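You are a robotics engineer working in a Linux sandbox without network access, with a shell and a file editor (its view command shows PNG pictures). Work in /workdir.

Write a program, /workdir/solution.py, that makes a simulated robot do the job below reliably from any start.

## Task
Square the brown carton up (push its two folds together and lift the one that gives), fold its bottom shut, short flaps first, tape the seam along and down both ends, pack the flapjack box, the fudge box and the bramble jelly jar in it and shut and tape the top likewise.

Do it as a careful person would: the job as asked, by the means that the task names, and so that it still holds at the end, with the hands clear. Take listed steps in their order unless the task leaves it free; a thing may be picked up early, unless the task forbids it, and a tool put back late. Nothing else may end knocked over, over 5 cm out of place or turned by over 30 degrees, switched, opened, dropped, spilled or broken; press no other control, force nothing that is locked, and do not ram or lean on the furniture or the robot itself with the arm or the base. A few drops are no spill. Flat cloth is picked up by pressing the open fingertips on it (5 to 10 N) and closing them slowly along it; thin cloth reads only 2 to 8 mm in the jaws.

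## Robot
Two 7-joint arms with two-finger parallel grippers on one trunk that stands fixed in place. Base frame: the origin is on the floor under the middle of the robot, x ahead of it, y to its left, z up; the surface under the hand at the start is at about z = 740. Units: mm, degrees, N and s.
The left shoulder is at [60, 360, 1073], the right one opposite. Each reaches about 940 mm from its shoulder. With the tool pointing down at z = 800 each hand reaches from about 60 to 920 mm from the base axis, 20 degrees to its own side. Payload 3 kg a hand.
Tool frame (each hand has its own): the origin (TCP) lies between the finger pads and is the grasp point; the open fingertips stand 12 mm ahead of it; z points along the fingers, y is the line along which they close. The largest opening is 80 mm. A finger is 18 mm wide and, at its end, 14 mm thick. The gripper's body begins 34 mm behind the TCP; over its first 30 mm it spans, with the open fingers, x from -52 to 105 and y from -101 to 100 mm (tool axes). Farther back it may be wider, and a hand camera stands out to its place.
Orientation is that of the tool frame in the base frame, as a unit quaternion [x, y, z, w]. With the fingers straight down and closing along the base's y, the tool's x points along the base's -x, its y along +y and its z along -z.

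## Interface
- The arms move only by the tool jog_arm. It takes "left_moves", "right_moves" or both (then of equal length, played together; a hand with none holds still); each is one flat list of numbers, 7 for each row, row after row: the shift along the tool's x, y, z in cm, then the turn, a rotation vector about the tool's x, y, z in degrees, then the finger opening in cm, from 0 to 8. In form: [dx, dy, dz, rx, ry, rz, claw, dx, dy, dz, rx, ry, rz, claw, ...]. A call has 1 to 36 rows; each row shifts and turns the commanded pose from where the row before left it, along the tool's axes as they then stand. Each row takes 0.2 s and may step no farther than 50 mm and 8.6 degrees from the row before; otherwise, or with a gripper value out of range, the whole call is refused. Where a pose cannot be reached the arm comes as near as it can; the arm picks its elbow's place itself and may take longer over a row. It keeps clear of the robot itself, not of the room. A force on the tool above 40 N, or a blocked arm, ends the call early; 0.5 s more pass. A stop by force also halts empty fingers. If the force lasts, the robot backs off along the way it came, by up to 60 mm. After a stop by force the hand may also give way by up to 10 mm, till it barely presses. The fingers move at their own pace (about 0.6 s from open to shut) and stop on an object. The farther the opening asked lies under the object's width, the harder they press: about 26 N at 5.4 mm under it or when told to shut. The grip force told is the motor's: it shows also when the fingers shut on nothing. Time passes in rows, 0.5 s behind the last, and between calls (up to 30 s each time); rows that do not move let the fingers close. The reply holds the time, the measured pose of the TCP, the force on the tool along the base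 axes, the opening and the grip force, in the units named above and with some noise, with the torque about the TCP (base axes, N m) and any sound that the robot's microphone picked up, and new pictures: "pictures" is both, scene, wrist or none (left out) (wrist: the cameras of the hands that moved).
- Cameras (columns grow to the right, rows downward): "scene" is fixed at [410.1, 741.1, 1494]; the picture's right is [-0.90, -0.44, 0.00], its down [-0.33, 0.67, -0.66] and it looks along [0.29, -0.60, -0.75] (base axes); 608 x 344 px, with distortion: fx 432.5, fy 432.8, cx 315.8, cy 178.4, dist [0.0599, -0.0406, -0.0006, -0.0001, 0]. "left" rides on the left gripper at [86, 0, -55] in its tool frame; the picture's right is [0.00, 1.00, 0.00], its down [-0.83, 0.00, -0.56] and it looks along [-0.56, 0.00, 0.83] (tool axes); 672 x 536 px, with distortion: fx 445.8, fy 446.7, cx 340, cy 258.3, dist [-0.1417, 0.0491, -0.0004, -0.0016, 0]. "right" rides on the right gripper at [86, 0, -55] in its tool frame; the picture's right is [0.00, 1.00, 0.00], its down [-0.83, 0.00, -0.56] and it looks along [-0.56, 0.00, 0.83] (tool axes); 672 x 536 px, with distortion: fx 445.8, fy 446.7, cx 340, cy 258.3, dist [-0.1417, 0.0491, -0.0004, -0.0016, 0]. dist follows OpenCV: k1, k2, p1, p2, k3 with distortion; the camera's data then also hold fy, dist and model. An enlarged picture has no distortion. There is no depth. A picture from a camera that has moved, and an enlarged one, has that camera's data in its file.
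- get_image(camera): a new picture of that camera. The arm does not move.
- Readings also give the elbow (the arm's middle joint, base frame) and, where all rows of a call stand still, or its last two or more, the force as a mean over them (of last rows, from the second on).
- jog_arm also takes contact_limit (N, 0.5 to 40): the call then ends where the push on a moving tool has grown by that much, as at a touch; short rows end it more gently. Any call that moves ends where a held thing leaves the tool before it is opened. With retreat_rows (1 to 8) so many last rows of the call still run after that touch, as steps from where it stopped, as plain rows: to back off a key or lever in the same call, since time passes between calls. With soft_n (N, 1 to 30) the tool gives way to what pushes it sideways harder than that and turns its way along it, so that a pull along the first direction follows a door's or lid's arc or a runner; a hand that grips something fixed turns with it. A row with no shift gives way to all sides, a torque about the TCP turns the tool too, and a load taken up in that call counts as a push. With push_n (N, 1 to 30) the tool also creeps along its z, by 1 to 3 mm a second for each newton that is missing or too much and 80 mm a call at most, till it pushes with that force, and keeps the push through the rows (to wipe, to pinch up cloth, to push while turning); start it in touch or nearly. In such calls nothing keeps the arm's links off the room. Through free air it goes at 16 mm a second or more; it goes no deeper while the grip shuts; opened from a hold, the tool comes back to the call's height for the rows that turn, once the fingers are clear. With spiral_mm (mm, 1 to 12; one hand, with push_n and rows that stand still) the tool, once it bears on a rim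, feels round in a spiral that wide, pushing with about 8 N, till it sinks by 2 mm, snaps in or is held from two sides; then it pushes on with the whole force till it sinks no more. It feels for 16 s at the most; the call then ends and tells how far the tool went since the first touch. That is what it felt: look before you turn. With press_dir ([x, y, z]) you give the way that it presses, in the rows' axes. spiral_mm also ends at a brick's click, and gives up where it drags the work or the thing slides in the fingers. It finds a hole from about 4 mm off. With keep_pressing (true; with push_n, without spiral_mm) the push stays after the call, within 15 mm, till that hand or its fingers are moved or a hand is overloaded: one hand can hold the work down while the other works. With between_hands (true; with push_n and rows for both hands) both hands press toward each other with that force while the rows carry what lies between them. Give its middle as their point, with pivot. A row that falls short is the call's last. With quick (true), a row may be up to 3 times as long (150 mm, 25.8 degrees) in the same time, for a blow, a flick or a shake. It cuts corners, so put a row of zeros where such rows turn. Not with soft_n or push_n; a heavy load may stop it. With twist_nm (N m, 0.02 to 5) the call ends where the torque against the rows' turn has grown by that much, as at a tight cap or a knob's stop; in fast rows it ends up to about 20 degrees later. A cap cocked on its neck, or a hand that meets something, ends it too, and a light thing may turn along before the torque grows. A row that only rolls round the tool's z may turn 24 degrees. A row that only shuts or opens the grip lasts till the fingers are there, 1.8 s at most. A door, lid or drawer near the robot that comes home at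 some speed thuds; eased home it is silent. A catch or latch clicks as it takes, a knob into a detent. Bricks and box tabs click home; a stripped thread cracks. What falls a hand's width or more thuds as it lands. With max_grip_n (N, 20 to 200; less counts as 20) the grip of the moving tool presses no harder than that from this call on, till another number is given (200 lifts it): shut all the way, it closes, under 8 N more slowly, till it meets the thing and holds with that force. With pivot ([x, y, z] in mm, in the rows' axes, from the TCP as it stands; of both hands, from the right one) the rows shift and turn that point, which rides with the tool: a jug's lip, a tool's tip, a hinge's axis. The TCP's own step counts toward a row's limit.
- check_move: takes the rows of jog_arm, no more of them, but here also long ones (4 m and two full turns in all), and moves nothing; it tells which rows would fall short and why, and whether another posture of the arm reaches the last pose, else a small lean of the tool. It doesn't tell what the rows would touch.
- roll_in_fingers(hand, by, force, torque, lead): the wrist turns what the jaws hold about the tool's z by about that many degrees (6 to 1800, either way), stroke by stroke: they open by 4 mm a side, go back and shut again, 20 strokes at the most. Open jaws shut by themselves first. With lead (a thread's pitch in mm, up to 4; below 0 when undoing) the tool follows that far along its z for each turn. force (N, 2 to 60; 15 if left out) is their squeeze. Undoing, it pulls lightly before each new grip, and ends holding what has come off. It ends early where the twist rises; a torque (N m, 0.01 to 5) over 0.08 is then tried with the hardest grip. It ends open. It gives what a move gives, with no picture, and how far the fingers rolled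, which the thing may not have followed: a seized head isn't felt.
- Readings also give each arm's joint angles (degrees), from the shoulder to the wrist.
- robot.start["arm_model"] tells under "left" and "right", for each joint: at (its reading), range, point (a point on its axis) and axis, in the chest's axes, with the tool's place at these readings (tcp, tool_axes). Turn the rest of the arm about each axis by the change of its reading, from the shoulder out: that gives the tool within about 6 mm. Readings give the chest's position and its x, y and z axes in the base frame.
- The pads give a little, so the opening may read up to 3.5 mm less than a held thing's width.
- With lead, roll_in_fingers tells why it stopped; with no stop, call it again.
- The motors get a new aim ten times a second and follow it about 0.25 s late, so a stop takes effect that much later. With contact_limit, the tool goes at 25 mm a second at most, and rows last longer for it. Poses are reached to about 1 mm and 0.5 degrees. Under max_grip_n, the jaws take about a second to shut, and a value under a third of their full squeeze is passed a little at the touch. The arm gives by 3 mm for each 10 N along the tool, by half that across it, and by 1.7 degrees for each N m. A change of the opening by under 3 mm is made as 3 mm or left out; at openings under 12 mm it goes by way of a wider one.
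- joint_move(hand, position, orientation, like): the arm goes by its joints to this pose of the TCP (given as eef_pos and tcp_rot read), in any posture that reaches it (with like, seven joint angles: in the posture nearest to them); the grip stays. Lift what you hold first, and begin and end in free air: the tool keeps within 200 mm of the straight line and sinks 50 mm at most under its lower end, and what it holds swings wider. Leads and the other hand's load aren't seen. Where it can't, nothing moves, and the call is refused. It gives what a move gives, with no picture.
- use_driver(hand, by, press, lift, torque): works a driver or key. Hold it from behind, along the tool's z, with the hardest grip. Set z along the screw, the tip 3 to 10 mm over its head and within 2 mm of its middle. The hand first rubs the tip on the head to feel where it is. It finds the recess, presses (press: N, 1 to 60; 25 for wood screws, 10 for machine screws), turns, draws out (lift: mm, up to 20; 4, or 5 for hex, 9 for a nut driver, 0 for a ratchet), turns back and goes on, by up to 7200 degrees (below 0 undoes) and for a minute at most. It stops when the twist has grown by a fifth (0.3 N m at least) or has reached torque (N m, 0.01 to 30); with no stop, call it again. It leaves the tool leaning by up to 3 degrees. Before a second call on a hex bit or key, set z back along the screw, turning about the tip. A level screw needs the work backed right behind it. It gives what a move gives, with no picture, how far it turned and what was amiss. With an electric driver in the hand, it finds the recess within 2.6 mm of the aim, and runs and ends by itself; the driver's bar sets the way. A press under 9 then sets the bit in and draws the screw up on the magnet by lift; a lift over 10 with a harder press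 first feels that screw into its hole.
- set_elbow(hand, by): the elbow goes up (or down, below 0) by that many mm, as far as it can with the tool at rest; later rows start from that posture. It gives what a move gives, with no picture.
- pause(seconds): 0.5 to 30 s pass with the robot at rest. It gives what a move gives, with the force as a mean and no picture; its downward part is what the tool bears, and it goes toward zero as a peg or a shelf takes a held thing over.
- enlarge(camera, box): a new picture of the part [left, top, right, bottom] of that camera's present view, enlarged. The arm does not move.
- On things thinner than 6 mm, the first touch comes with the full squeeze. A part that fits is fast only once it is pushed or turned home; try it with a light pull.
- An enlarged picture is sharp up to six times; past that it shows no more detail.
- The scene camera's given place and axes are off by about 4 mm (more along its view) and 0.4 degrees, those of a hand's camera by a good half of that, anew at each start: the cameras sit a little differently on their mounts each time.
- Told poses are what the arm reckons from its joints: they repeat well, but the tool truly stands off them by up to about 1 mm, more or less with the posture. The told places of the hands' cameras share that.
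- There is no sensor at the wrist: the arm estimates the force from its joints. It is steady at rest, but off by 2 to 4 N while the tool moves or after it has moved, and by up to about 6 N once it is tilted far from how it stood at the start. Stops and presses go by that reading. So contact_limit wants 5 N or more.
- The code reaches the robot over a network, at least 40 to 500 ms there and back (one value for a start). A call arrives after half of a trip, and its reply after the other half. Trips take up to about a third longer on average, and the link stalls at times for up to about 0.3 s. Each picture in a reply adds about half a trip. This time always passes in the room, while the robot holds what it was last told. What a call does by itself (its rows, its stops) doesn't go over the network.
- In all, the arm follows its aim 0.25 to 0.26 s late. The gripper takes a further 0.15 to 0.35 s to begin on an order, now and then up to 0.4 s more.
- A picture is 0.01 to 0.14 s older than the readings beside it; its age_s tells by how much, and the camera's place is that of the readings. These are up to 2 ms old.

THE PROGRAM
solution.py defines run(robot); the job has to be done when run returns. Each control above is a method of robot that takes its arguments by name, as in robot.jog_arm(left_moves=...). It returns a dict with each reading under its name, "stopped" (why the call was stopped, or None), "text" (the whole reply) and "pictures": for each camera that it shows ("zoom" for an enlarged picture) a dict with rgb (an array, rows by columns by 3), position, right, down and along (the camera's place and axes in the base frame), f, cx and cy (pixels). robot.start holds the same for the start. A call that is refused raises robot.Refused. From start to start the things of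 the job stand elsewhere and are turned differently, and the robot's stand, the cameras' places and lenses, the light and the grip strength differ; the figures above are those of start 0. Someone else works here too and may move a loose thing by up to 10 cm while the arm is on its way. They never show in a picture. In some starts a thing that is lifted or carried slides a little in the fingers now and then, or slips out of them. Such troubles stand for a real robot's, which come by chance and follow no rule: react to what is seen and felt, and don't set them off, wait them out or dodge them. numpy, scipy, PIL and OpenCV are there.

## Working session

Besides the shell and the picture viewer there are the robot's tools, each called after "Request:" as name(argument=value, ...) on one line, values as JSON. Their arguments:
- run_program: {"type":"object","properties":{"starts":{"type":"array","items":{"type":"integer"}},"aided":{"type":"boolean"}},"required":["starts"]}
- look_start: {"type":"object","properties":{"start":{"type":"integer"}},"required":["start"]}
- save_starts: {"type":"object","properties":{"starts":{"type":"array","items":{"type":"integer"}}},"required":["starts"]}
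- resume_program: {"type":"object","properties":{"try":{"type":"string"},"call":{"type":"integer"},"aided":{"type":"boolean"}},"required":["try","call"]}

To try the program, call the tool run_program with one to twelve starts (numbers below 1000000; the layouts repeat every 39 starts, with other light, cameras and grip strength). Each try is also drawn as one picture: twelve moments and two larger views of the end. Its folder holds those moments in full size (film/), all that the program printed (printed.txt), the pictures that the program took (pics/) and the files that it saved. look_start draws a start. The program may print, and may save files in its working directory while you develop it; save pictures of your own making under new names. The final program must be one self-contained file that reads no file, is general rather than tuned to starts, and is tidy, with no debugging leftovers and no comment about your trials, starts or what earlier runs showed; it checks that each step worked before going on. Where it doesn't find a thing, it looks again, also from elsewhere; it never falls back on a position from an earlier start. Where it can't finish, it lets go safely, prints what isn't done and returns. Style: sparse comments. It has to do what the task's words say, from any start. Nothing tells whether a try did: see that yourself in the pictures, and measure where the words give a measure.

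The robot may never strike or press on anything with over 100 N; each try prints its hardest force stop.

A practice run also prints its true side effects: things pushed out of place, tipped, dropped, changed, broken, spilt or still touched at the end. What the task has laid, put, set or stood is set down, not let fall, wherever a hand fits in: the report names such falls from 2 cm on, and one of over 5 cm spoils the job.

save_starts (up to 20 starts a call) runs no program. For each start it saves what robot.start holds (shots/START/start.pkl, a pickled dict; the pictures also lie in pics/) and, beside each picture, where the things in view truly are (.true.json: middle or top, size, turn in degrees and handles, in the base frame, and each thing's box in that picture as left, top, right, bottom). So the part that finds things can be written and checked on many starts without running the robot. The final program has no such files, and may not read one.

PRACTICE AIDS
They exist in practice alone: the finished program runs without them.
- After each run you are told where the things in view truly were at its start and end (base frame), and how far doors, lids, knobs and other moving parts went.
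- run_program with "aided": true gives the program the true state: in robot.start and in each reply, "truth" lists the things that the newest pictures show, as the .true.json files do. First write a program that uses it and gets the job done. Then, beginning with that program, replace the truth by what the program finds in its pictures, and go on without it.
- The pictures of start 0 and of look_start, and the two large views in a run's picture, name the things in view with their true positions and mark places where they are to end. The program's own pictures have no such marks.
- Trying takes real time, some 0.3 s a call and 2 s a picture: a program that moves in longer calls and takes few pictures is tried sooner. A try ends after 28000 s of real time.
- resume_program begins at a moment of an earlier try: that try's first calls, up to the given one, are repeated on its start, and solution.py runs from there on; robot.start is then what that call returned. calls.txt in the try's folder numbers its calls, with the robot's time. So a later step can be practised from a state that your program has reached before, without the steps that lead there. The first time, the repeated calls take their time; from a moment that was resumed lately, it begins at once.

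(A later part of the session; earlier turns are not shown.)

Request:
run_program(starts=[39,46,48,67,70,60,55,77,57], aided=true)

```text
start 39: the program ran to its end; ended at 447 s after 185 calls; force stops 0; side effects: none; picture: runs/050_start39/film.png
truly, at the start (base frame, mm): brown carton middle [575.0, 116.0, 754.0], turned -89.0 degrees; flapjack box middle [686.0, 405.0, 772.0], turned -178.0 degrees; brown carton inside top [530.0, 115.0, 835.0], turned -89.0 degrees; fudge box middle [464.0, 384.0, 770.0], turned -12.0 degrees; bramble jelly jar middle [476.0, 290.0, 783.0], turned -123.0 degrees; brown carton back bottom flap middle [486.0, -45.0, 763.0], turned to 0.0 degrees (shut 90.0, open 0.0); brown carton back wall middle [577.0, -44.0, 763.0], turned to 178.0 degrees (shut 90.0, open 0.0); brown carton left bottom flap middle [487.0, 150.0, 760.0], turned to 0.0 degrees (shut 90.0, open 0.0); brown carton front bottom flap middle [483.0, 115.0, 754.0], turned to 0.0 degrees (shut 90.0, open 0.0); packing board middle [576.0, 16.0, 746.0], turned -89.0 degrees; brown carton left wall middle [574.0, 151.0, 760.0], turned to 2.0 degrees (shut 90.0, open 0.0); brown carton back top flap middle [668.0, -43.0, 763.0], turned to 0.0 degrees (shut 90.0, open 0.0); blue tape gun middle [584.0, -287.0, 781.0], turned 6.0 degrees
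truly, at the end (base frame, mm): brown carton middle [548.0, 107.0, 883.0], turned 164.0 degrees; flapjack box middle [686.0, 405.0, 772.0], turned -178.0 degrees; brown carton inside top [526.0, 28.0, 928.0], turned 164.0 degrees; fudge box middle [464.0, 384.0, 770.0], turned -12.0 degrees; bramble jelly jar middle [476.0, 290.0, 783.0], turned -123.0 degrees; brown carton back wall middle [504.0, -51.0, 883.0], turned to 90.1 degrees (shut 90.0, open 0.0); blue tape gun middle [579.0, -291.0, 781.0], turned 11.0 degrees; brown carton back bottom flap middle [515.0, -12.0, 934.0], turned to 90.2 degrees (shut 90.0, open 0.0); brown carton left bottom flap middle [599.0, 7.0, 930.0], turned to 90.0 degrees (shut 90.0, open 0.0); brown carton right bottom flap middle [453.0, 48.0, 930.0], turned to 90.0 degrees (shut 90.0, open 0.0); brown carton back top flap middle [504.0, -51.0, 792.0], turned to 0.5 degrees (shut 90.0, open 0.0); brown carton front bottom flap middle [537.0, 68.0, 934.0], turned to 90.2 degrees (shut 90.0, open 0.0); brown carton left wall middle [639.0, -4.0, 883.0], turned to 89.9 degrees (shut 90.0, open 0.0); brown carton right wall middle [413.0, 59.0, 883.0], turned to 89.9 degrees (shut 90.0, open 0.0)
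truly, parts that move: brown carton back bottom flap turns from 90 (shut) to 0 (open) degrees: 0 at the start, -106.9 to 90.3 on the way, 90.2 at the end; brown carton back wall turns from 90 (shut) to 0 (open) degrees: 178 at the start, 47.2 to 178 on the way, 90.1 at the end; brown carton left bottom flap turns from 90 (shut) to 0 (open) degrees: 0 at the start, 0 to 114.9 on the way, 90 at the end; brown carton front bottom flap turns from 90 (shut) to 0 (open) degrees: 0 at the start, -105.9 to 90.3 on the way, 90.2 at the end; brown carton left wall turns from 90 (shut) to 0 (open) degrees: 2 at the start, 2 to 132.8 on the way, 89.9 at the end; brown carton back top flap turns from 90 (shut) to 0 (open) degrees: 0 at the start, 0 to 1.9 on the way, 0.5 at the end; brown carton left top flap turns from 90 (shut) to 0 (open) degrees: 0 at the start, 0 to 0 on the way, 0 at the end; brown carton front top flap turns from 90 (shut) to 0 (open) degrees: 0 at the start, -0.6 to 1.2 on the way, 1.2 at the end
Stopped: a move was stopped in row 7 (right hand): the held thing left the tool. Not done: tape the bottom, turn the carton over, pack the flapjack box, pack the fudge box, pack the bramble jelly jar, fold the top shut, tape the top.

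start 46: the program ran to its end; ended at 776 s after 305 calls; force stops 1, the hardest at 57 N; side effects: none; picture: runs/050_start46/film.png
truly, at the start (base frame, mm): brown carton middle [528.0, 66.0, 754.0], turned -85.0 degrees; flapjack box middle [540.0, 322.0, 772.0], turned -89.0 degrees; brown carton inside top [483.0, 62.0, 835.0], turned -85.0 degrees; fudge box middle [432.0, 341.0, 770.0], turned 152.0 degrees; bramble jelly jar middle [653.0, 454.0, 765.0], turned 2.0 degrees; brown carton back bottom flap middle [451.0, -101.0, 763.0], turned to 0.0 degrees (shut 90.0, open 0.0); mandarin middle [339.0, 779.0, 878.0], turned 160.0 degrees; brown carton back wall middle [542.0, -93.0, 763.0], turned to 178.0 degrees (shut 90.0, open 0.0); apple middle [348.0, 754.0, 827.0], turned -160.0 degrees; brown carton front bottom flap middle [437.0, 58.0, 754.0], turned to 0.0 degrees (shut 90.0, open 0.0); brown carton left bottom flap middle [437.0, 93.0, 760.0], turned to 0.0 degrees (shut 90.0, open 0.0); orange middle [280.0, 728.0, 832.0], turned -86.0 degrees; apple middle [274.0, 774.0, 891.0], turned -2.0 degrees; brown carton left wall middle [524.0, 101.0, 760.0], turned to 2.0 degrees (shut 90.0, open 0.0); packing board middle [570.0, -7.0, 746.0], turned -90.0 degrees; plum middle [311.0, 824.0, 880.0], turned -126.0 degrees
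truly, at the end (base frame, mm): brown carton middle [557.0, 78.0, 804.0], turned -19.0 degrees; flapjack box middle [526.0, 7.0, 775.0], turned 71.0 degrees; fudge box middle [526.0, 8.0, 813.0], turned 71.0 degrees; bramble jelly jar middle [585.0, -18.0, 791.0], turned -64.0 degrees; brown carton back top flap middle [495.0, -111.0, 876.0], turned to -59.4 degrees (shut 90.0, open 0.0); blue tape gun middle [575.0, -308.0, 781.0], turned 5.0 degrees; brown carton back wall middle [506.0, -77.0, 804.0], turned to 90.6 degrees (shut 90.0, open 0.0); brown carton front top flap middle [568.0, 111.0, 876.0], turned to -59.0 degrees (shut 90.0, open 0.0); brown carton right top flap middle [607.0, -26.0, 868.0], turned to 64.8 degrees (shut 90.0, open 0.0); brown carton left top flap middle [456.0, 26.0, 867.0], turned to 66.5 degrees (shut 90.0, open 0.0); mandarin middle [339.0, 779.0, 878.0], turned 160.0 degrees; orange middle [280.0, 728.0, 832.0], turned -86.0 degrees; apple middle [348.0, 754.0, 827.0], turned -160.0 degrees; apple middle [274.0, 774.0, 891.0], turned -2.0 degrees; brown carton right wall middle [642.0, -37.0, 804.0], turned to 89.4 degrees (shut 90.0, open 0.0); brown carton back bottom flap middle [519.0, -39.0, 754.0], turned to 90.0 degrees (shut 90.0, open 0.0)
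truly, parts that move: brown carton back bottom flap turns from 90 (shut) to 0 (open) degrees: 0 at the start, -106.9 to 91.1 on the way, 90 at the end; brown carton back wall turns from 90 (shut) to 0 (open) degrees: 178 at the start, 46.9 to 178 on the way, 90.6 at the end; brown carton front bottom flap turns from 90 (shut) to 0 (open) degrees: 0 at the start, -106.4 to 90.3 on the way, 90 at the end; brown carton left bottom flap turns from 90 (shut) to 0 (open) degrees: 0 at the start, 0 to 111.8 on the way, 89.7 at the end; brown carton left wall turns from 90 (shut) to 0 (open) degrees: 2 at the start, 2 to 133.1 on the way, 89.4 at the end; brown carton left top flap turns from 90 (shut) to 0 (open) degrees: 0 at the start, 0 to 111.8 on the way, 66.5 at the end; brown carton front top flap turns from 90 (shut) to 0 (open) degrees: 0 at the start, -103.2 to 2.3 on the way, -59 at the end; brown carton back top flap turns from 90 (shut) to 0 (open) degrees: 0 at the start, -104.1 to 1.7 on the way, -59.4 at the end
Stopped: the short flaps did not stay folded. Not done: fold the top shut, tape the top.

start 48: the program ran to its end; ended at 528 s after 222 calls; force stops 0; side effects: none; picture: runs/050_start48/film.png
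truly, at the start (base frame, mm): brown carton middle [682.0, 126.0, 754.0], turned -90.0 degrees; flapjack box middle [704.0, 433.0, 771.0], turned 158.0 degrees; brown carton inside top [637.0, 126.0, 835.0], turned -90.0 degrees; fudge box middle [578.0, 432.0, 769.0], turned -69.0 degrees; bramble jelly jar middle [727.0, 306.0, 783.0], turned 35.0 degrees; brown carton back bottom flap middle [591.0, -34.0, 763.0], turned to 0.0 degrees (shut 90.0, open 0.0); brown carton back wall middle [682.0, -34.0, 763.0], turned to 178.0 degrees (shut 90.0, open 0.0); packing board middle [682.0, 26.0, 746.0], turned -90.0 degrees; brown carton back top flap middle [773.0, -34.0, 763.0], turned to 0.0 degrees (shut 90.0, open 0.0); brown carton left bottom flap middle [595.0, 161.0, 760.0], turned to 0.0 degrees (shut 90.0, open 0.0); brown carton front bottom flap middle [591.0, 126.0, 754.0], turned to 0.0 degrees (shut 90.0, open 0.0); brown carton left wall middle [682.0, 161.0, 760.0], turned to 2.0 degrees (shut 90.0, open 0.0); blue tape gun middle [686.0, -277.0, 781.0], turned 5.0 degrees; brown carton front top flap middle [773.0, 126.0, 754.0], turned to 0.0 degrees (shut 90.0, open 0.0); brown carton left top flap middle [769.0, 161.0, 760.0], turned to 0.0 degrees (shut 90.0, open 0.0); apple middle [448.0, 754.0, 827.0], turned -160.0 degrees
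truly, at the end (base frame, mm): brown carton middle [604.0, 120.0, 883.0], turned 172.0 degrees; flapjack box middle [705.0, 435.0, 770.0], turned 158.0 degrees; brown carton inside top [592.0, 39.0, 928.0], turned 172.0 degrees; fudge box middle [578.0, 434.0, 769.0], turned -69.0 degrees; bramble jelly jar middle [727.0, 306.0, 783.0], turned 35.0 degrees; brown carton back wall middle [576.0, -42.0, 883.0], turned to 91.7 degrees (shut 90.0, open 0.0); brown carton back bottom flap middle [582.0, -1.0, 934.0], turned to 90.2 degrees (shut 90.0, open 0.0); brown carton right bottom flap middle [514.0, 49.0, 930.0], turned to 89.9 degrees (shut 90.0, open 0.0); brown carton right wall middle [474.0, 56.0, 883.0], turned to 88.3 degrees (shut 90.0, open 0.0); brown carton back top flap middle [576.0, -41.0, 792.0], turned to 0.6 degrees (shut 90.0, open 0.0); brown carton left bottom flap middle [665.0, 29.0, 930.0], turned to 89.9 degrees (shut 90.0, open 0.0); brown carton front bottom flap middle [598.0, 79.0, 934.0], turned to 90.2 degrees (shut 90.0, open 0.0); blue tape gun middle [690.0, -274.0, 781.0], turned 5.0 degrees; brown carton right top flap middle [474.0, 56.0, 796.0], turned to 0.2 degrees (shut 90.0, open 0.0); fruit bowl middle [400.0, 789.0, 817.0], turned -180.0 degrees; brown carton left wall middle [705.0, 22.0, 883.0], turned to 88.3 degrees (shut 90.0, open 0.0)
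truly, parts that move: brown carton back bottom flap turns from 90 (shut) to 0 (open) degrees: 0 at the start, -105.9 to 90.3 on the way, 90.2 at the end; brown carton back wall turns from 90 (shut) to 0 (open) degrees: 178 at the start, 47.4 to 178 on the way, 91.7 at the end; brown carton back top flap turns from 90 (shut) to 0 (open) degrees: 0 at the start, 0 to 1.3 on the way, 0.6 at the end; brown carton left bottom flap turns from 90 (shut) to 0 (open) degrees: 0 at the start, 0 to 109.2 on the way, 89.9 at the end; brown carton front bottom flap turns from 90 (shut) to 0 (open) degrees: 0 at the start, -106 to 90.3 on the way, 90.2 at the end; brown carton left wall turns from 90 (shut) to 0 (open) degrees: 2 at the start, 2 to 132.6 on the way, 88.3 at the end; brown carton front top flap turns from 90 (shut) to 0 (open) degrees: 0 at the start, -0.2 to 1.2 on the way, 0.8 at the end; brown carton left top flap turns from 90 (shut) to 0 (open) degrees: 0 at the start, 0 to 0 on the way, 0 at the end
Stopped: the tape does not lie along the seam and down both ends. Not done: tape the bottom, turn the carton over, pack the flapjack box, pack the fudge box, pack the bramble jelly jar, fold the top shut, tape the top.

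start 67: the program ran to its end; ended at 659 s after 309 calls; force stops 0; side effects: none; picture: runs/050_start67/film.png
truly, at the start (base frame, mm): brown carton middle [571.0, 149.0, 754.0], turned -90.0 degrees; flapjack box middle [565.0, 413.0, 772.0], turned 34.0 degrees; brown carton inside top [527.0, 149.0, 835.0], turned -90.0 degrees; fudge box middle [432.0, 345.0, 770.0], turned -49.0 degrees; bramble jelly jar middle [579.0, 304.0, 783.0], turned 102.0 degrees; brown carton back bottom flap middle [481.0, -12.0, 763.0], turned to 0.0 degrees (shut 90.0, open 0.0); brown carton back wall middle [572.0, -11.0, 763.0], turned to 178.0 degrees (shut 90.0, open 0.0); packing board middle [572.0, 49.0, 746.0], turned -90.0 degrees; brown carton front bottom flap middle [480.0, 148.0, 754.0], turned to 0.0 degrees (shut 90.0, open 0.0); brown carton back top flap middle [663.0, -11.0, 763.0], turned to 0.0 degrees (shut 90.0, open 0.0); brown carton left bottom flap middle [484.0, 184.0, 760.0], turned to 0.0 degrees (shut 90.0, open 0.0); brown carton left wall middle [571.0, 184.0, 760.0], turned to 2.0 degrees (shut 90.0, open 0.0); brown carton front top flap middle [663.0, 149.0, 754.0], turned to 0.0 degrees (shut 90.0, open 0.0); brown carton left top flap middle [659.0, 184.0, 760.0], turned to 0.0 degrees (shut 90.0, open 0.0); blue tape gun middle [577.0, -254.0, 781.0], turned 5.0 degrees
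truly, at the end (base frame, mm): brown carton middle [515.0, 140.0, 804.0], turned -6.0 degrees; brown carton back top flap middle [508.0, 17.0, 855.0], turned to 90.2 degrees (shut 90.0, open 0.0); brown carton back wall middle [504.0, -23.0, 804.0], turned to 92.4 degrees (shut 90.0, open 0.0); brown carton left top flap middle [434.0, 68.0, 851.0], turned to 89.9 degrees (shut 90.0, open 0.0); blue tape gun middle [579.0, -252.0, 781.0], turned 5.0 degrees; brown carton right top flap middle [585.0, 49.0, 851.0], turned to 89.9 degrees (shut 90.0, open 0.0); brown carton front top flap middle [510.0, 100.0, 855.0], turned to 90.2 degrees (shut 90.0, open 0.0); brown carton left wall middle [393.0, 71.0, 804.0], turned to 87.6 degrees (shut 90.0, open 0.0); brown carton right wall middle [625.0, 46.0, 804.0], turned to 87.6 degrees (shut 90.0, open 0.0); brown carton right bottom flap middle [585.0, 49.0, 757.0], turned to 89.7 degrees (shut 90.0, open 0.0)
truly, parts that move: brown carton back bottom flap turns from 90 (shut) to 0 (open) degrees: 0 at the start, -105.3 to 90.8 on the way, 90 at the end; brown carton back wall turns from 90 (shut) to 0 (open) degrees: 178 at the start, 47.1 to 178 on the way, 92.4 at the end; brown carton front bottom flap turns from 90 (shut) to 0 (open) degrees: 0 at the start, -105.5 to 90.3 on the way, 90 at the end; brown carton back top flap turns from 90 (shut) to 0 (open) degrees: 0 at the start, -104.3 to 90.3 on the way, 90.2 at the end; brown carton left bottom flap turns from 90 (shut) to 0 (open) degrees: 0 at the start, 0 to 108.1 on the way, 89.7 at the end; brown carton left wall turns from 90 (shut) to 0 (open) degrees: 2 at the start, 2 to 132.9 on the way, 87.6 at the end; brown carton front top flap turns from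 90 (shut) to 0 (open) degrees: 0 at the start, -103.5 to 90.3 on the way, 90.2 at the end; brown carton left top flap turns from 90 (shut) to 0 (open) degrees: 0 at the start, 0 to 110.1 on the way, 89.9 at the end

start 70: the program ran to its end; ended at 639 s after 249 calls; force stops 0; side effects: none; picture: runs/050_start70/film.png
truly, at the start (base frame, mm): brown carton middle [606.0, -358.0, 754.0], turned -135.0 degrees; flapjack box middle [818.0, -169.0, 772.0], turned 65.0 degrees; brown carton inside top [575.0, -326.0, 835.0], turned -135.0 degrees; fudge box middle [717.0, -127.0, 770.0], turned 25.0 degrees; bramble jelly jar middle [867.0, -288.0, 783.0], turned -94.0 degrees; brown carton back bottom flap middle [429.0, -405.0, 763.0], turned to 0.0 degrees (shut 90.0, open 0.0); brown carton back wall middle [493.0, -470.0, 763.0], turned to 178.0 degrees (shut 90.0, open 0.0); packing board middle [535.0, -428.0, 746.0], turned -135.0 degrees; brown carton front bottom flap middle [542.0, -293.0, 754.0], turned to 0.0 degrees (shut 90.0, open 0.0); brown carton left bottom flap middle [570.0, -271.0, 760.0], turned to 0.0 degrees (shut 90.0, open 0.0); brown carton back top flap middle [557.0, -535.0, 763.0], turned to 0.0 degrees (shut 90.0, open 0.0); brown carton left wall middle [631.0, -333.0, 760.0], turned to 2.0 degrees (shut 90.0, open 0.0); brown carton front top flap middle [671.0, -422.0, 754.0], turned to 0.0 degrees (shut 90.0, open 0.0); blue tape gun middle [323.0, -644.0, 781.0], turned -40.0 degrees; brown carton left top flap middle [693.0, -395.0, 760.0], turned to 0.0 degrees (shut 90.0, open 0.0)
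truly, at the end (base frame, mm): brown carton middle [526.0, -219.0, 883.0], turned 175.0 degrees; flapjack box middle [818.0, -169.0, 772.0], turned 65.0 degrees; brown carton inside top [520.0, -301.0, 928.0], turned 175.0 degrees; fudge box middle [717.0, -127.0, 770.0], turned 25.0 degrees; bramble jelly jar middle [867.0, -288.0, 783.0], turned -94.0 degrees; blue tape gun middle [294.0, -621.0, 781.0], turned -70.0 degrees; brown carton back wall middle [513.0, -382.0, 883.0], turned to 90.2 degrees (shut 90.0, open 0.0); brown carton back bottom flap middle [516.0, -342.0, 934.0], turned to 90.1 degrees (shut 90.0, open 0.0); brown carton right bottom flap middle [444.0, -295.0, 930.0], turned to 89.9 degrees (shut 90.0, open 0.0)
truly, parts that move: brown carton back bottom flap turns from 90 (shut) to 0 (open) degrees: 0 at the start, -106.7 to 91.1 on the way, 90.1 at the end; brown carton back wall turns from 90 (shut) to 0 (open) degrees: 178 at the start, 47.2 to 178 on the way, 90.2 at the end; brown carton front bottom flap turns from 90 (shut) to 0 (open) degrees: 0 at the start, -105.2 to 90.3 on the way, 90.2 at the end; brown carton left bottom flap turns from 90 (shut) to 0 (open) degrees: 0 at the start, 0 to 112.5 on the way, 89.9 at the end; brown carton back top flap turns from 90 (shut) to 0 (open) degrees: 0 at the start, 0 to 1.7 on the way, 0.9 at the end; brown carton left wall turns from 90 (shut) to 0 (open) degrees: 2 at the start, 2 to 132.8 on the way, 89.8 at the end; brown carton front top flap turns from 90 (shut) to 0 (open) degrees: 0 at the start, -0.4 to 1 on the way, 0.5 at the end; brown carton left top flap turns from 90 (shut) to 0 (open) degrees: 0 at the start, 0 to 0 on the way, 0 at the end
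Stopped: the tape does not lie along the seam and down both ends. Not done: tape the bottom, turn the carton over, pack the flapjack box, pack the fudge box, pack the bramble jelly jar, fold the top shut, tape the top.

start 60: the program ran to its end; ended at 447 s after 199 calls; force stops 0; side effects: none; picture: runs/050_start60/film.png
truly, at the start (base frame, mm): brown carton middle [618.0, -349.0, 754.0], turned -135.0 degrees; flapjack box middle [808.0, -90.0, 767.0], turned 134.0 degrees; brown carton inside top [587.0, -317.0, 835.0], turned -135.0 degrees; fudge box middle [670.0, -126.0, 770.0], turned -71.0 degrees; bramble jelly jar middle [782.0, -305.0, 783.0], turned 130.0 degrees; brown carton back bottom flap middle [440.0, -397.0, 763.0], turned to 0.0 degrees (shut 90.0, open 0.0); brown carton back wall middle [504.0, -462.0, 763.0], turned to 178.0 degrees (shut 90.0, open 0.0); packing board middle [547.0, -419.0, 746.0], turned -135.0 degrees; brown carton back top flap middle [569.0, -527.0, 763.0], turned to 0.0 degrees (shut 90.0, open 0.0); brown carton front bottom flap middle [554.0, -284.0, 754.0], turned to 0.0 degrees (shut 90.0, open 0.0); blue tape gun middle [334.0, -635.0, 781.0], turned -40.0 degrees; brown carton left bottom flap middle [581.0, -262.0, 760.0], turned to 0.0 degrees (shut 90.0, open 0.0); brown carton left wall middle [643.0, -324.0, 760.0], turned to 2.0 degrees (shut 90.0, open 0.0); brown carton front top flap middle [682.0, -414.0, 754.0], turned to 0.0 degrees (shut 90.0, open 0.0); brown carton left top flap middle [704.0, -387.0, 760.0], turned to 0.0 degrees (shut 90.0, open 0.0)
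truly, at the end (base frame, mm): brown carton middle [490.0, -189.0, 883.0], turned -163.0 degrees; flapjack box middle [809.0, -90.0, 767.0], turned 135.0 degrees; fudge box middle [670.0, -126.0, 770.0], turned -71.0 degrees; bramble jelly jar middle [782.0, -305.0, 783.0], turned 130.0 degrees; blue tape gun middle [322.0, -631.0, 781.0], turned -55.0 degrees; brown carton back bottom flap middle [528.0, -317.0, 962.0], turned to 46.1 degrees (shut 90.0, open 0.0); brown carton right bottom flap middle [441.0, -290.0, 932.0], turned to 87.5 degrees (shut 90.0, open 0.0); brown carton back wall middle [537.0, -345.0, 883.0], turned to 90.8 degrees (shut 90.0, open 0.0); brown carton front bottom flap middle [499.0, -217.0, 962.0], turned to 47.1 degrees (shut 90.0, open 0.0); brown carton back top flap middle [537.0, -345.0, 792.0], turned to 0.6 degrees (shut 90.0, open 0.0); packing board middle [547.0, -420.0, 746.0], turned -135.0 degrees; brown carton left bottom flap middle [586.0, -244.0, 932.0], turned to 87.6 degrees (shut 90.0, open 0.0)
truly, parts that move: brown carton back bottom flap turns from 90 (shut) to 0 (open) degrees: 0 at the start, -106.3 to 90.9 on the way, 46.1 at the end; brown carton back wall turns from 90 (shut) to 0 (open) degrees: 178 at the start, 47.1 to 178 on the way, 90.8 at the end; brown carton back top flap turns from 90 (shut) to 0 (open) degrees: 0 at the start, -0.1 to 12.6 on the way, 0.6 at the end; brown carton front bottom flap turns from 90 (shut) to 0 (open) degrees: 0 at the start, -104.2 to 90.3 on the way, 47.1 at the end; brown carton left bottom flap turns from 90 (shut) to 0 (open) degrees: 0 at the start, 0 to 111.8 on the way, 87.6 at the end; brown carton left wall turns from 90 (shut) to 0 (open) degrees: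 2 at the start, 2 to 132.9 on the way, 89 at the end; brown carton front top flap turns from 90 (shut) to 0 (open) degrees: 0 at the start, -9.5 to 0.9 on the way, 0.2 at the end; brown carton left top flap turns from 90 (shut) to 0 (open) degrees: 0 at the start, 0 to 0 on the way, 0 at the end
Stopped: the arms have no way to their next move. Not done: tape the bottom, turn the carton over, pack the flapjack box, pack the fudge box, pack the bramble jelly jar, fold the top shut, tape the top.

start 55: the program ran to its end; ended at 308 s after 121 calls; force stops 2, the hardest at 47 N; side effects: none; picture: runs/050_start55/film.png
truly, at the start (base frame, mm): brown carton middle [730.0, 102.0, 754.0], turned -90.0 degrees; flapjack box middle [738.0, 379.0, 772.0], turned -61.0 degrees; brown carton inside top [685.0, 102.0, 835.0], turned -90.0 degrees; fudge box middle [615.0, 343.0, 770.0], turned -107.0 degrees; bramble jelly jar middle [797.0, 262.0, 783.0], turned -31.0 degrees; brown carton back bottom flap middle [640.0, -58.0, 763.0], turned to 0.0 degrees (shut 90.0, open 0.0); brown carton back wall middle [731.0, -58.0, 763.0], turned to 178.0 degrees (shut 90.0, open 0.0); blue tape gun middle [736.0, -301.0, 781.0], turned 5.0 degrees; packing board middle [731.0, 2.0, 746.0], turned -90.0 degrees; brown carton back top flap middle [822.0, -57.0, 763.0], turned to 0.0 degrees (shut 90.0, open 0.0); brown carton front bottom flap middle [639.0, 101.0, 754.0], turned to 0.0 degrees (shut 90.0, open 0.0); brown carton left bottom flap middle [642.0, 137.0, 760.0], turned to 0.0 degrees (shut 90.0, open 0.0); brown carton left wall middle [730.0, 137.0, 760.0], turned to 2.0 degrees (shut 90.0, open 0.0); brown carton front top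 flap middle [821.0, 103.0, 754.0], turned to 0.0 degrees (shut 90.0, open 0.0); brown carton left top flap middle [817.0, 138.0, 760.0], turned to 0.0 degrees (shut 90.0, open 0.0)
truly, at the end (base frame, mm): brown carton middle [652.0, 86.0, 883.0], turned 163.0 degrees; flapjack box middle [738.0, 379.0, 772.0], turned -61.0 degrees; fudge box middle [615.0, 343.0, 770.0], turned -107.0 degrees; bramble jelly jar middle [797.0, 262.0, 783.0], turned -31.0 degrees; brown carton back bottom flap middle [611.0, -42.0, 962.0], turned to 46.4 degrees (shut 90.0, open 0.0); brown carton back wall middle [602.0, -70.0, 883.0], turned to 90.9 degrees (shut 90.0, open 0.0); brown carton right bottom flap middle [554.0, 30.0, 932.0], turned to 87.6 degrees (shut 90.0, open 0.0); brown carton right wall middle [515.0, 42.0, 883.0], turned to 89.1 degrees (shut 90.0, open 0.0); brown carton back top flap middle [603.0, -69.0, 792.0], turned to 1.0 degrees (shut 90.0, open 0.0); brown carton left bottom flap middle [700.0, -13.0, 932.0], turned to 87.5 degrees (shut 90.0, open 0.0); brown carton front bottom flap middle [644.0, 59.0, 963.0], turned to 44.5 degrees (shut 90.0, open 0.0); brown carton right top flap middle [515.0, 42.0, 796.0], turned to 0.2 degrees (shut 90.0, open 0.0); blue tape gun middle [736.0, -301.0, 781.0], turned 5.0 degrees
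truly, parts that move: brown carton back bottom flap turns from 90 (shut) to 0 (open) degrees: 0 at the start, -105.3 to 91.1 on the way, 46.4 at the end; brown carton back wall turns from 90 (shut) to 0 (open) degrees: 178 at the start, 46.8 to 178 on the way, 90.9 at the end; brown carton back top flap turns from 90 (shut) to 0 (open) degrees: 0 at the start, 0 to 1.5 on the way, 1 at the end; brown carton front bottom flap turns from 90 (shut) to 0 (open) degrees: 0 at the start, -106.2 to 90.3 on the way, 44.5 at the end; brown carton left bottom flap turns from 90 (shut) to 0 (open) degrees: 0 at the start, 0 to 110.2 on the way, 87.5 at the end; brown carton left wall turns from 90 (shut) to 0 (open) degrees: 2 at the start, 2 to 133.2 on the way, 89.1 at the end; brown carton front top flap turns from 90 (shut) to 0 (open) degrees: 0 at the start, -0.1 to 4.4 on the way, 1 at the end; brown carton left top flap turns from 90 (shut) to 0 (open) degrees: 0 at the start, 0 to 0 on the way, 0 at the end
Stopped: a move was stopped in row 7 (left hand): the force on the tool passed its limit at 40 N (the readings are from after the stop). Not done: fold the bottom shut, tape the bottom, turn the carton over, pack the flapjack box, pack the fudge box, pack the bramble jelly jar, fold the top shut, tape the top.

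start 77: the program ran to its end; ended at 343 s after 152 calls; force stops 0; side effects: none; picture: runs/050_start77/film.png
truly, at the start (base frame, mm): brown carton middle [611.0, -340.0, 754.0], turned -135.0 degrees; flapjack box middle [840.0, -182.0, 772.0], turned -73.0 degrees; brown carton inside top [579.0, -308.0, 835.0], turned -135.0 degrees; fudge box middle [650.0, -142.0, 770.0], turned 151.0 degrees; bramble jelly jar middle [789.0, -316.0, 783.0], turned 132.0 degrees; brown carton back wall middle [497.0, -453.0, 763.0], turned to 178.0 degrees (shut 90.0, open 0.0); brown carton left bottom flap middle [574.0, -253.0, 760.0], turned to 0.0 degrees (shut 90.0, open 0.0); brown carton back top flap middle [561.0, -518.0, 763.0], turned to 0.0 degrees (shut 90.0, open 0.0); brown carton front bottom flap middle [546.0, -275.0, 754.0], turned to 0.0 degrees (shut 90.0, open 0.0); brown carton back bottom flap middle [433.0, -388.0, 763.0], turned to 0.0 degrees (shut 90.0, open 0.0); packing board middle [540.0, -410.0, 746.0], turned -135.0 degrees; blue tape gun middle [327.0, -626.0, 781.0], turned -40.0 degrees; brown carton left wall middle [636.0, -315.0, 760.0], turned to 2.0 degrees (shut 90.0, open 0.0); brown carton front top flap middle [675.0, -405.0, 754.0], turned to 0.0 degrees (shut 90.0, open 0.0); brown carton left top flap middle [697.0, -378.0, 760.0], turned to 0.0 degrees (shut 90.0, open 0.0)
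truly, at the end (base frame, mm): brown carton middle [460.0, -424.0, 943.0], turned 165.0 degrees; flapjack box middle [840.0, -182.0, 772.0], turned -73.0 degrees; brown carton inside top [443.0, -488.0, 878.0], turned 165.0 degrees; fudge box middle [650.0, -142.0, 770.0], turned 151.0 degrees; bramble jelly jar middle [789.0, -316.0, 783.0], turned 132.0 degrees; brown carton front bottom flap middle [445.0, -481.0, 997.0], turned to -58.5 degrees (shut 90.0, open 0.0); brown carton right bottom flap middle [350.0, -484.0, 880.0], turned to 62.6 degrees (shut 90.0, open 0.0); brown carton left bottom flap middle [506.0, -523.0, 888.0], turned to 64.2 degrees (shut 90.0, open 0.0); brown carton right wall middle [332.0, -413.0, 866.0], turned to 82.5 degrees (shut 90.0, open 0.0); brown carton left wall middle [557.0, -474.0, 865.0], turned to 82.5 degrees (shut 90.0, open 0.0); blue tape gun middle [327.0, -626.0, 781.0], turned -40.0 degrees; brown carton back bottom flap middle [407.0, -541.0, 778.0], turned to -54.0 degrees (shut 90.0, open 0.0); brown carton front top flap middle [483.0, -339.0, 916.0], turned to 1.3 degrees (shut 90.0, open 0.0); brown carton back wall middle [428.0, -463.0, 788.0], turned to 97.5 degrees (shut 90.0, open 0.0); brown carton right top flap middle [354.0, -332.0, 841.0], turned to 1.1 degrees (shut 90.0, open 0.0); brown carton left top flap middle [579.0, -393.0, 840.0], turned to 0.0 degrees (shut 90.0, open 0.0)
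truly, parts that move: brown carton back wall turns from 90 (shut) to 0 (open) degrees: 178 at the start, 46.9 to 178 on the way, 97.5 at the end; brown carton left bottom flap turns from 90 (shut) to 0 (open) degrees: 0 at the start, 0 to 112.6 on the way, 64.2 at the end; brown carton back top flap turns from 90 (shut) to 0 (open) degrees: 0 at the start, 0 to 2.7 on the way, 2.7 at the end; brown carton front bottom flap turns from 90 (shut) to 0 (open) degrees: 0 at the start, -105.4 to 0.1 on the way, -58.5 at the end; brown carton back bottom flap turns from 90 (shut) to 0 (open) degrees: 0 at the start, -105.9 to 0 on the way, -54 at the end; brown carton left wall turns from 90 (shut) to 0 (open) degrees: 2 at the start, 2 to 133.1 on the way, 82.5 at the end; brown carton front top flap turns from 90 (shut) to 0 (open) degrees: 0 at the start, 0 to 1.3 on the way, 1.3 at the end; brown carton left top flap turns from 90 (shut) to 0 (open) degrees: 0 at the start, 0 to 0 on the way, 0 at the end
Stopped: the carton is not to be seen. Not done: fold the bottom shut, tape the bottom, turn the carton over, pack the flapjack box, pack the fudge box, pack the bramble jelly jar, fold the top shut, tape the top.

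start 57: the program ran to its end; ended at 477 s after 201 calls; force stops 0; side effects: none; picture: runs/050_start57/film.png
truly, at the start (base frame, mm): brown carton middle [630.0, 114.0, 754.0], turned -90.0 degrees; flapjack box middle [616.0, 299.0, 772.0], turned -62.0 degrees; brown carton inside top [585.0, 114.0, 835.0], turned -90.0 degrees; fudge box middle [520.0, 430.0, 767.0], turned 146.0 degrees; bramble jelly jar middle [654.0, 473.0, 766.0], turned 3.0 degrees; brown carton back bottom flap middle [539.0, -46.0, 763.0], turned to 0.0 degrees (shut 90.0, open 0.0); brown carton right bottom flap middle [543.0, -81.0, 757.0], turned to -0.0 degrees (shut 90.0, open 0.0); fruit bowl middle [350.0, 789.0, 817.0], turned -180.0 degrees; apple middle [289.0, 790.0, 829.0], turned 50.0 degrees; brown carton front bottom flap middle [539.0, 114.0, 754.0], turned to 0.0 degrees (shut 90.0, open 0.0); brown carton back wall middle [631.0, -46.0, 763.0], turned to 178.0 degrees (shut 90.0, open 0.0); brown carton right wall middle [631.0, -81.0, 757.0], turned to 2.0 degrees (shut 90.0, open 0.0); brown carton left bottom flap middle [542.0, 149.0, 760.0], turned to 0.0 degrees (shut 90.0, open 0.0); packing board middle [630.0, 14.0, 746.0], turned -90.0 degrees; brown carton left wall middle [630.0, 149.0, 760.0], turned to 2.0 degrees (shut 90.0, open 0.0); brown carton back top flap middle [722.0, -45.0, 763.0], turned to 0.0 degrees (shut 90.0, open 0.0)
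truly, at the end (base frame, mm): brown carton middle [600.0, 103.0, 883.0], turned 165.0 degrees; flapjack box middle [616.0, 299.0, 772.0], turned -62.0 degrees; brown carton inside top [578.0, 24.0, 928.0], turned 165.0 degrees; brown carton back bottom flap middle [564.0, -15.0, 934.0], turned to 90.2 degrees (shut 90.0, open 0.0); brown carton back wall middle [553.0, -54.0, 883.0], turned to 91.4 degrees (shut 90.0, open 0.0); brown carton right bottom flap middle [503.0, 44.0, 930.0], turned to 89.9 degrees (shut 90.0, open 0.0); brown carton right wall middle [464.0, 56.0, 883.0], turned to 88.6 degrees (shut 90.0, open 0.0); brown carton left bottom flap middle [650.0, 5.0, 930.0], turned to 89.9 degrees (shut 90.0, open 0.0); brown carton back top flap middle [553.0, -54.0, 792.0], turned to 0.3 degrees (shut 90.0, open 0.0); brown carton front bottom flap middle [589.0, 64.0, 934.0], turned to 90.2 degrees (shut 90.0, open 0.0); blue tape gun middle [636.0, -284.0, 781.0], turned 4.0 degrees; mandarin middle [389.0, 779.0, 878.0], turned 160.0 degrees; brown carton left wall middle [689.0, -7.0, 883.0], turned to 88.6 degrees (shut 90.0, open 0.0); orange middle [330.0, 728.0, 832.0], turned -86.0 degrees; apple middle [324.0, 774.0, 891.0], turned -2.0 degrees; brown carton right top flap middle [464.0, 56.0, 796.0], turned to 0.2 degrees (shut 90.0, open 0.0)
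truly, parts that move: brown carton back bottom flap turns from 90 (shut) to 0 (open) degrees: 0 at the start, -105.7 to 90.9 on the way, 90.2 at the end; brown carton right bottom flap turns from 90 (shut) to 0 (open) degrees: -0 at the start, -0 to 114.4 on the way, 89.9 at the end; brown carton front bottom flap turns from 90 (shut) to 0 (open) degrees: 0 at the start, -106.4 to 90.3 on the way, 90.2 at the end; brown carton back wall turns from 90 (shut) to 0 (open) degrees: 178 at the start, 46.6 to 178 on the way, 91.4 at the end; brown carton right wall turns from 90 (shut) to 0 (open) degrees: 2 at the start, 2 to 133.4 on the way, 88.6 at the end; brown carton left bottom flap turns from 90 (shut) to 0 (open) degrees: 0 at the start, 0 to 110.7 on the way, 89.9 at the end; brown carton left wall turns from 90 (shut) to 0 (open) degrees: 2 at the start, 2 to 133.4 on the way, 88.6 at the end; brown carton back top flap turns from 90 (shut) to 0 (open) degrees: 0 at the start, 0 to 1.2 on the way, 0.3 at the end
Stopped: a move was stopped (left hand): the arm was blocked. Not done: tape the bottom, turn the carton over, pack the flapjack box, pack the fudge box, pack the bramble jelly jar, fold the top shut, tape the top.
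```

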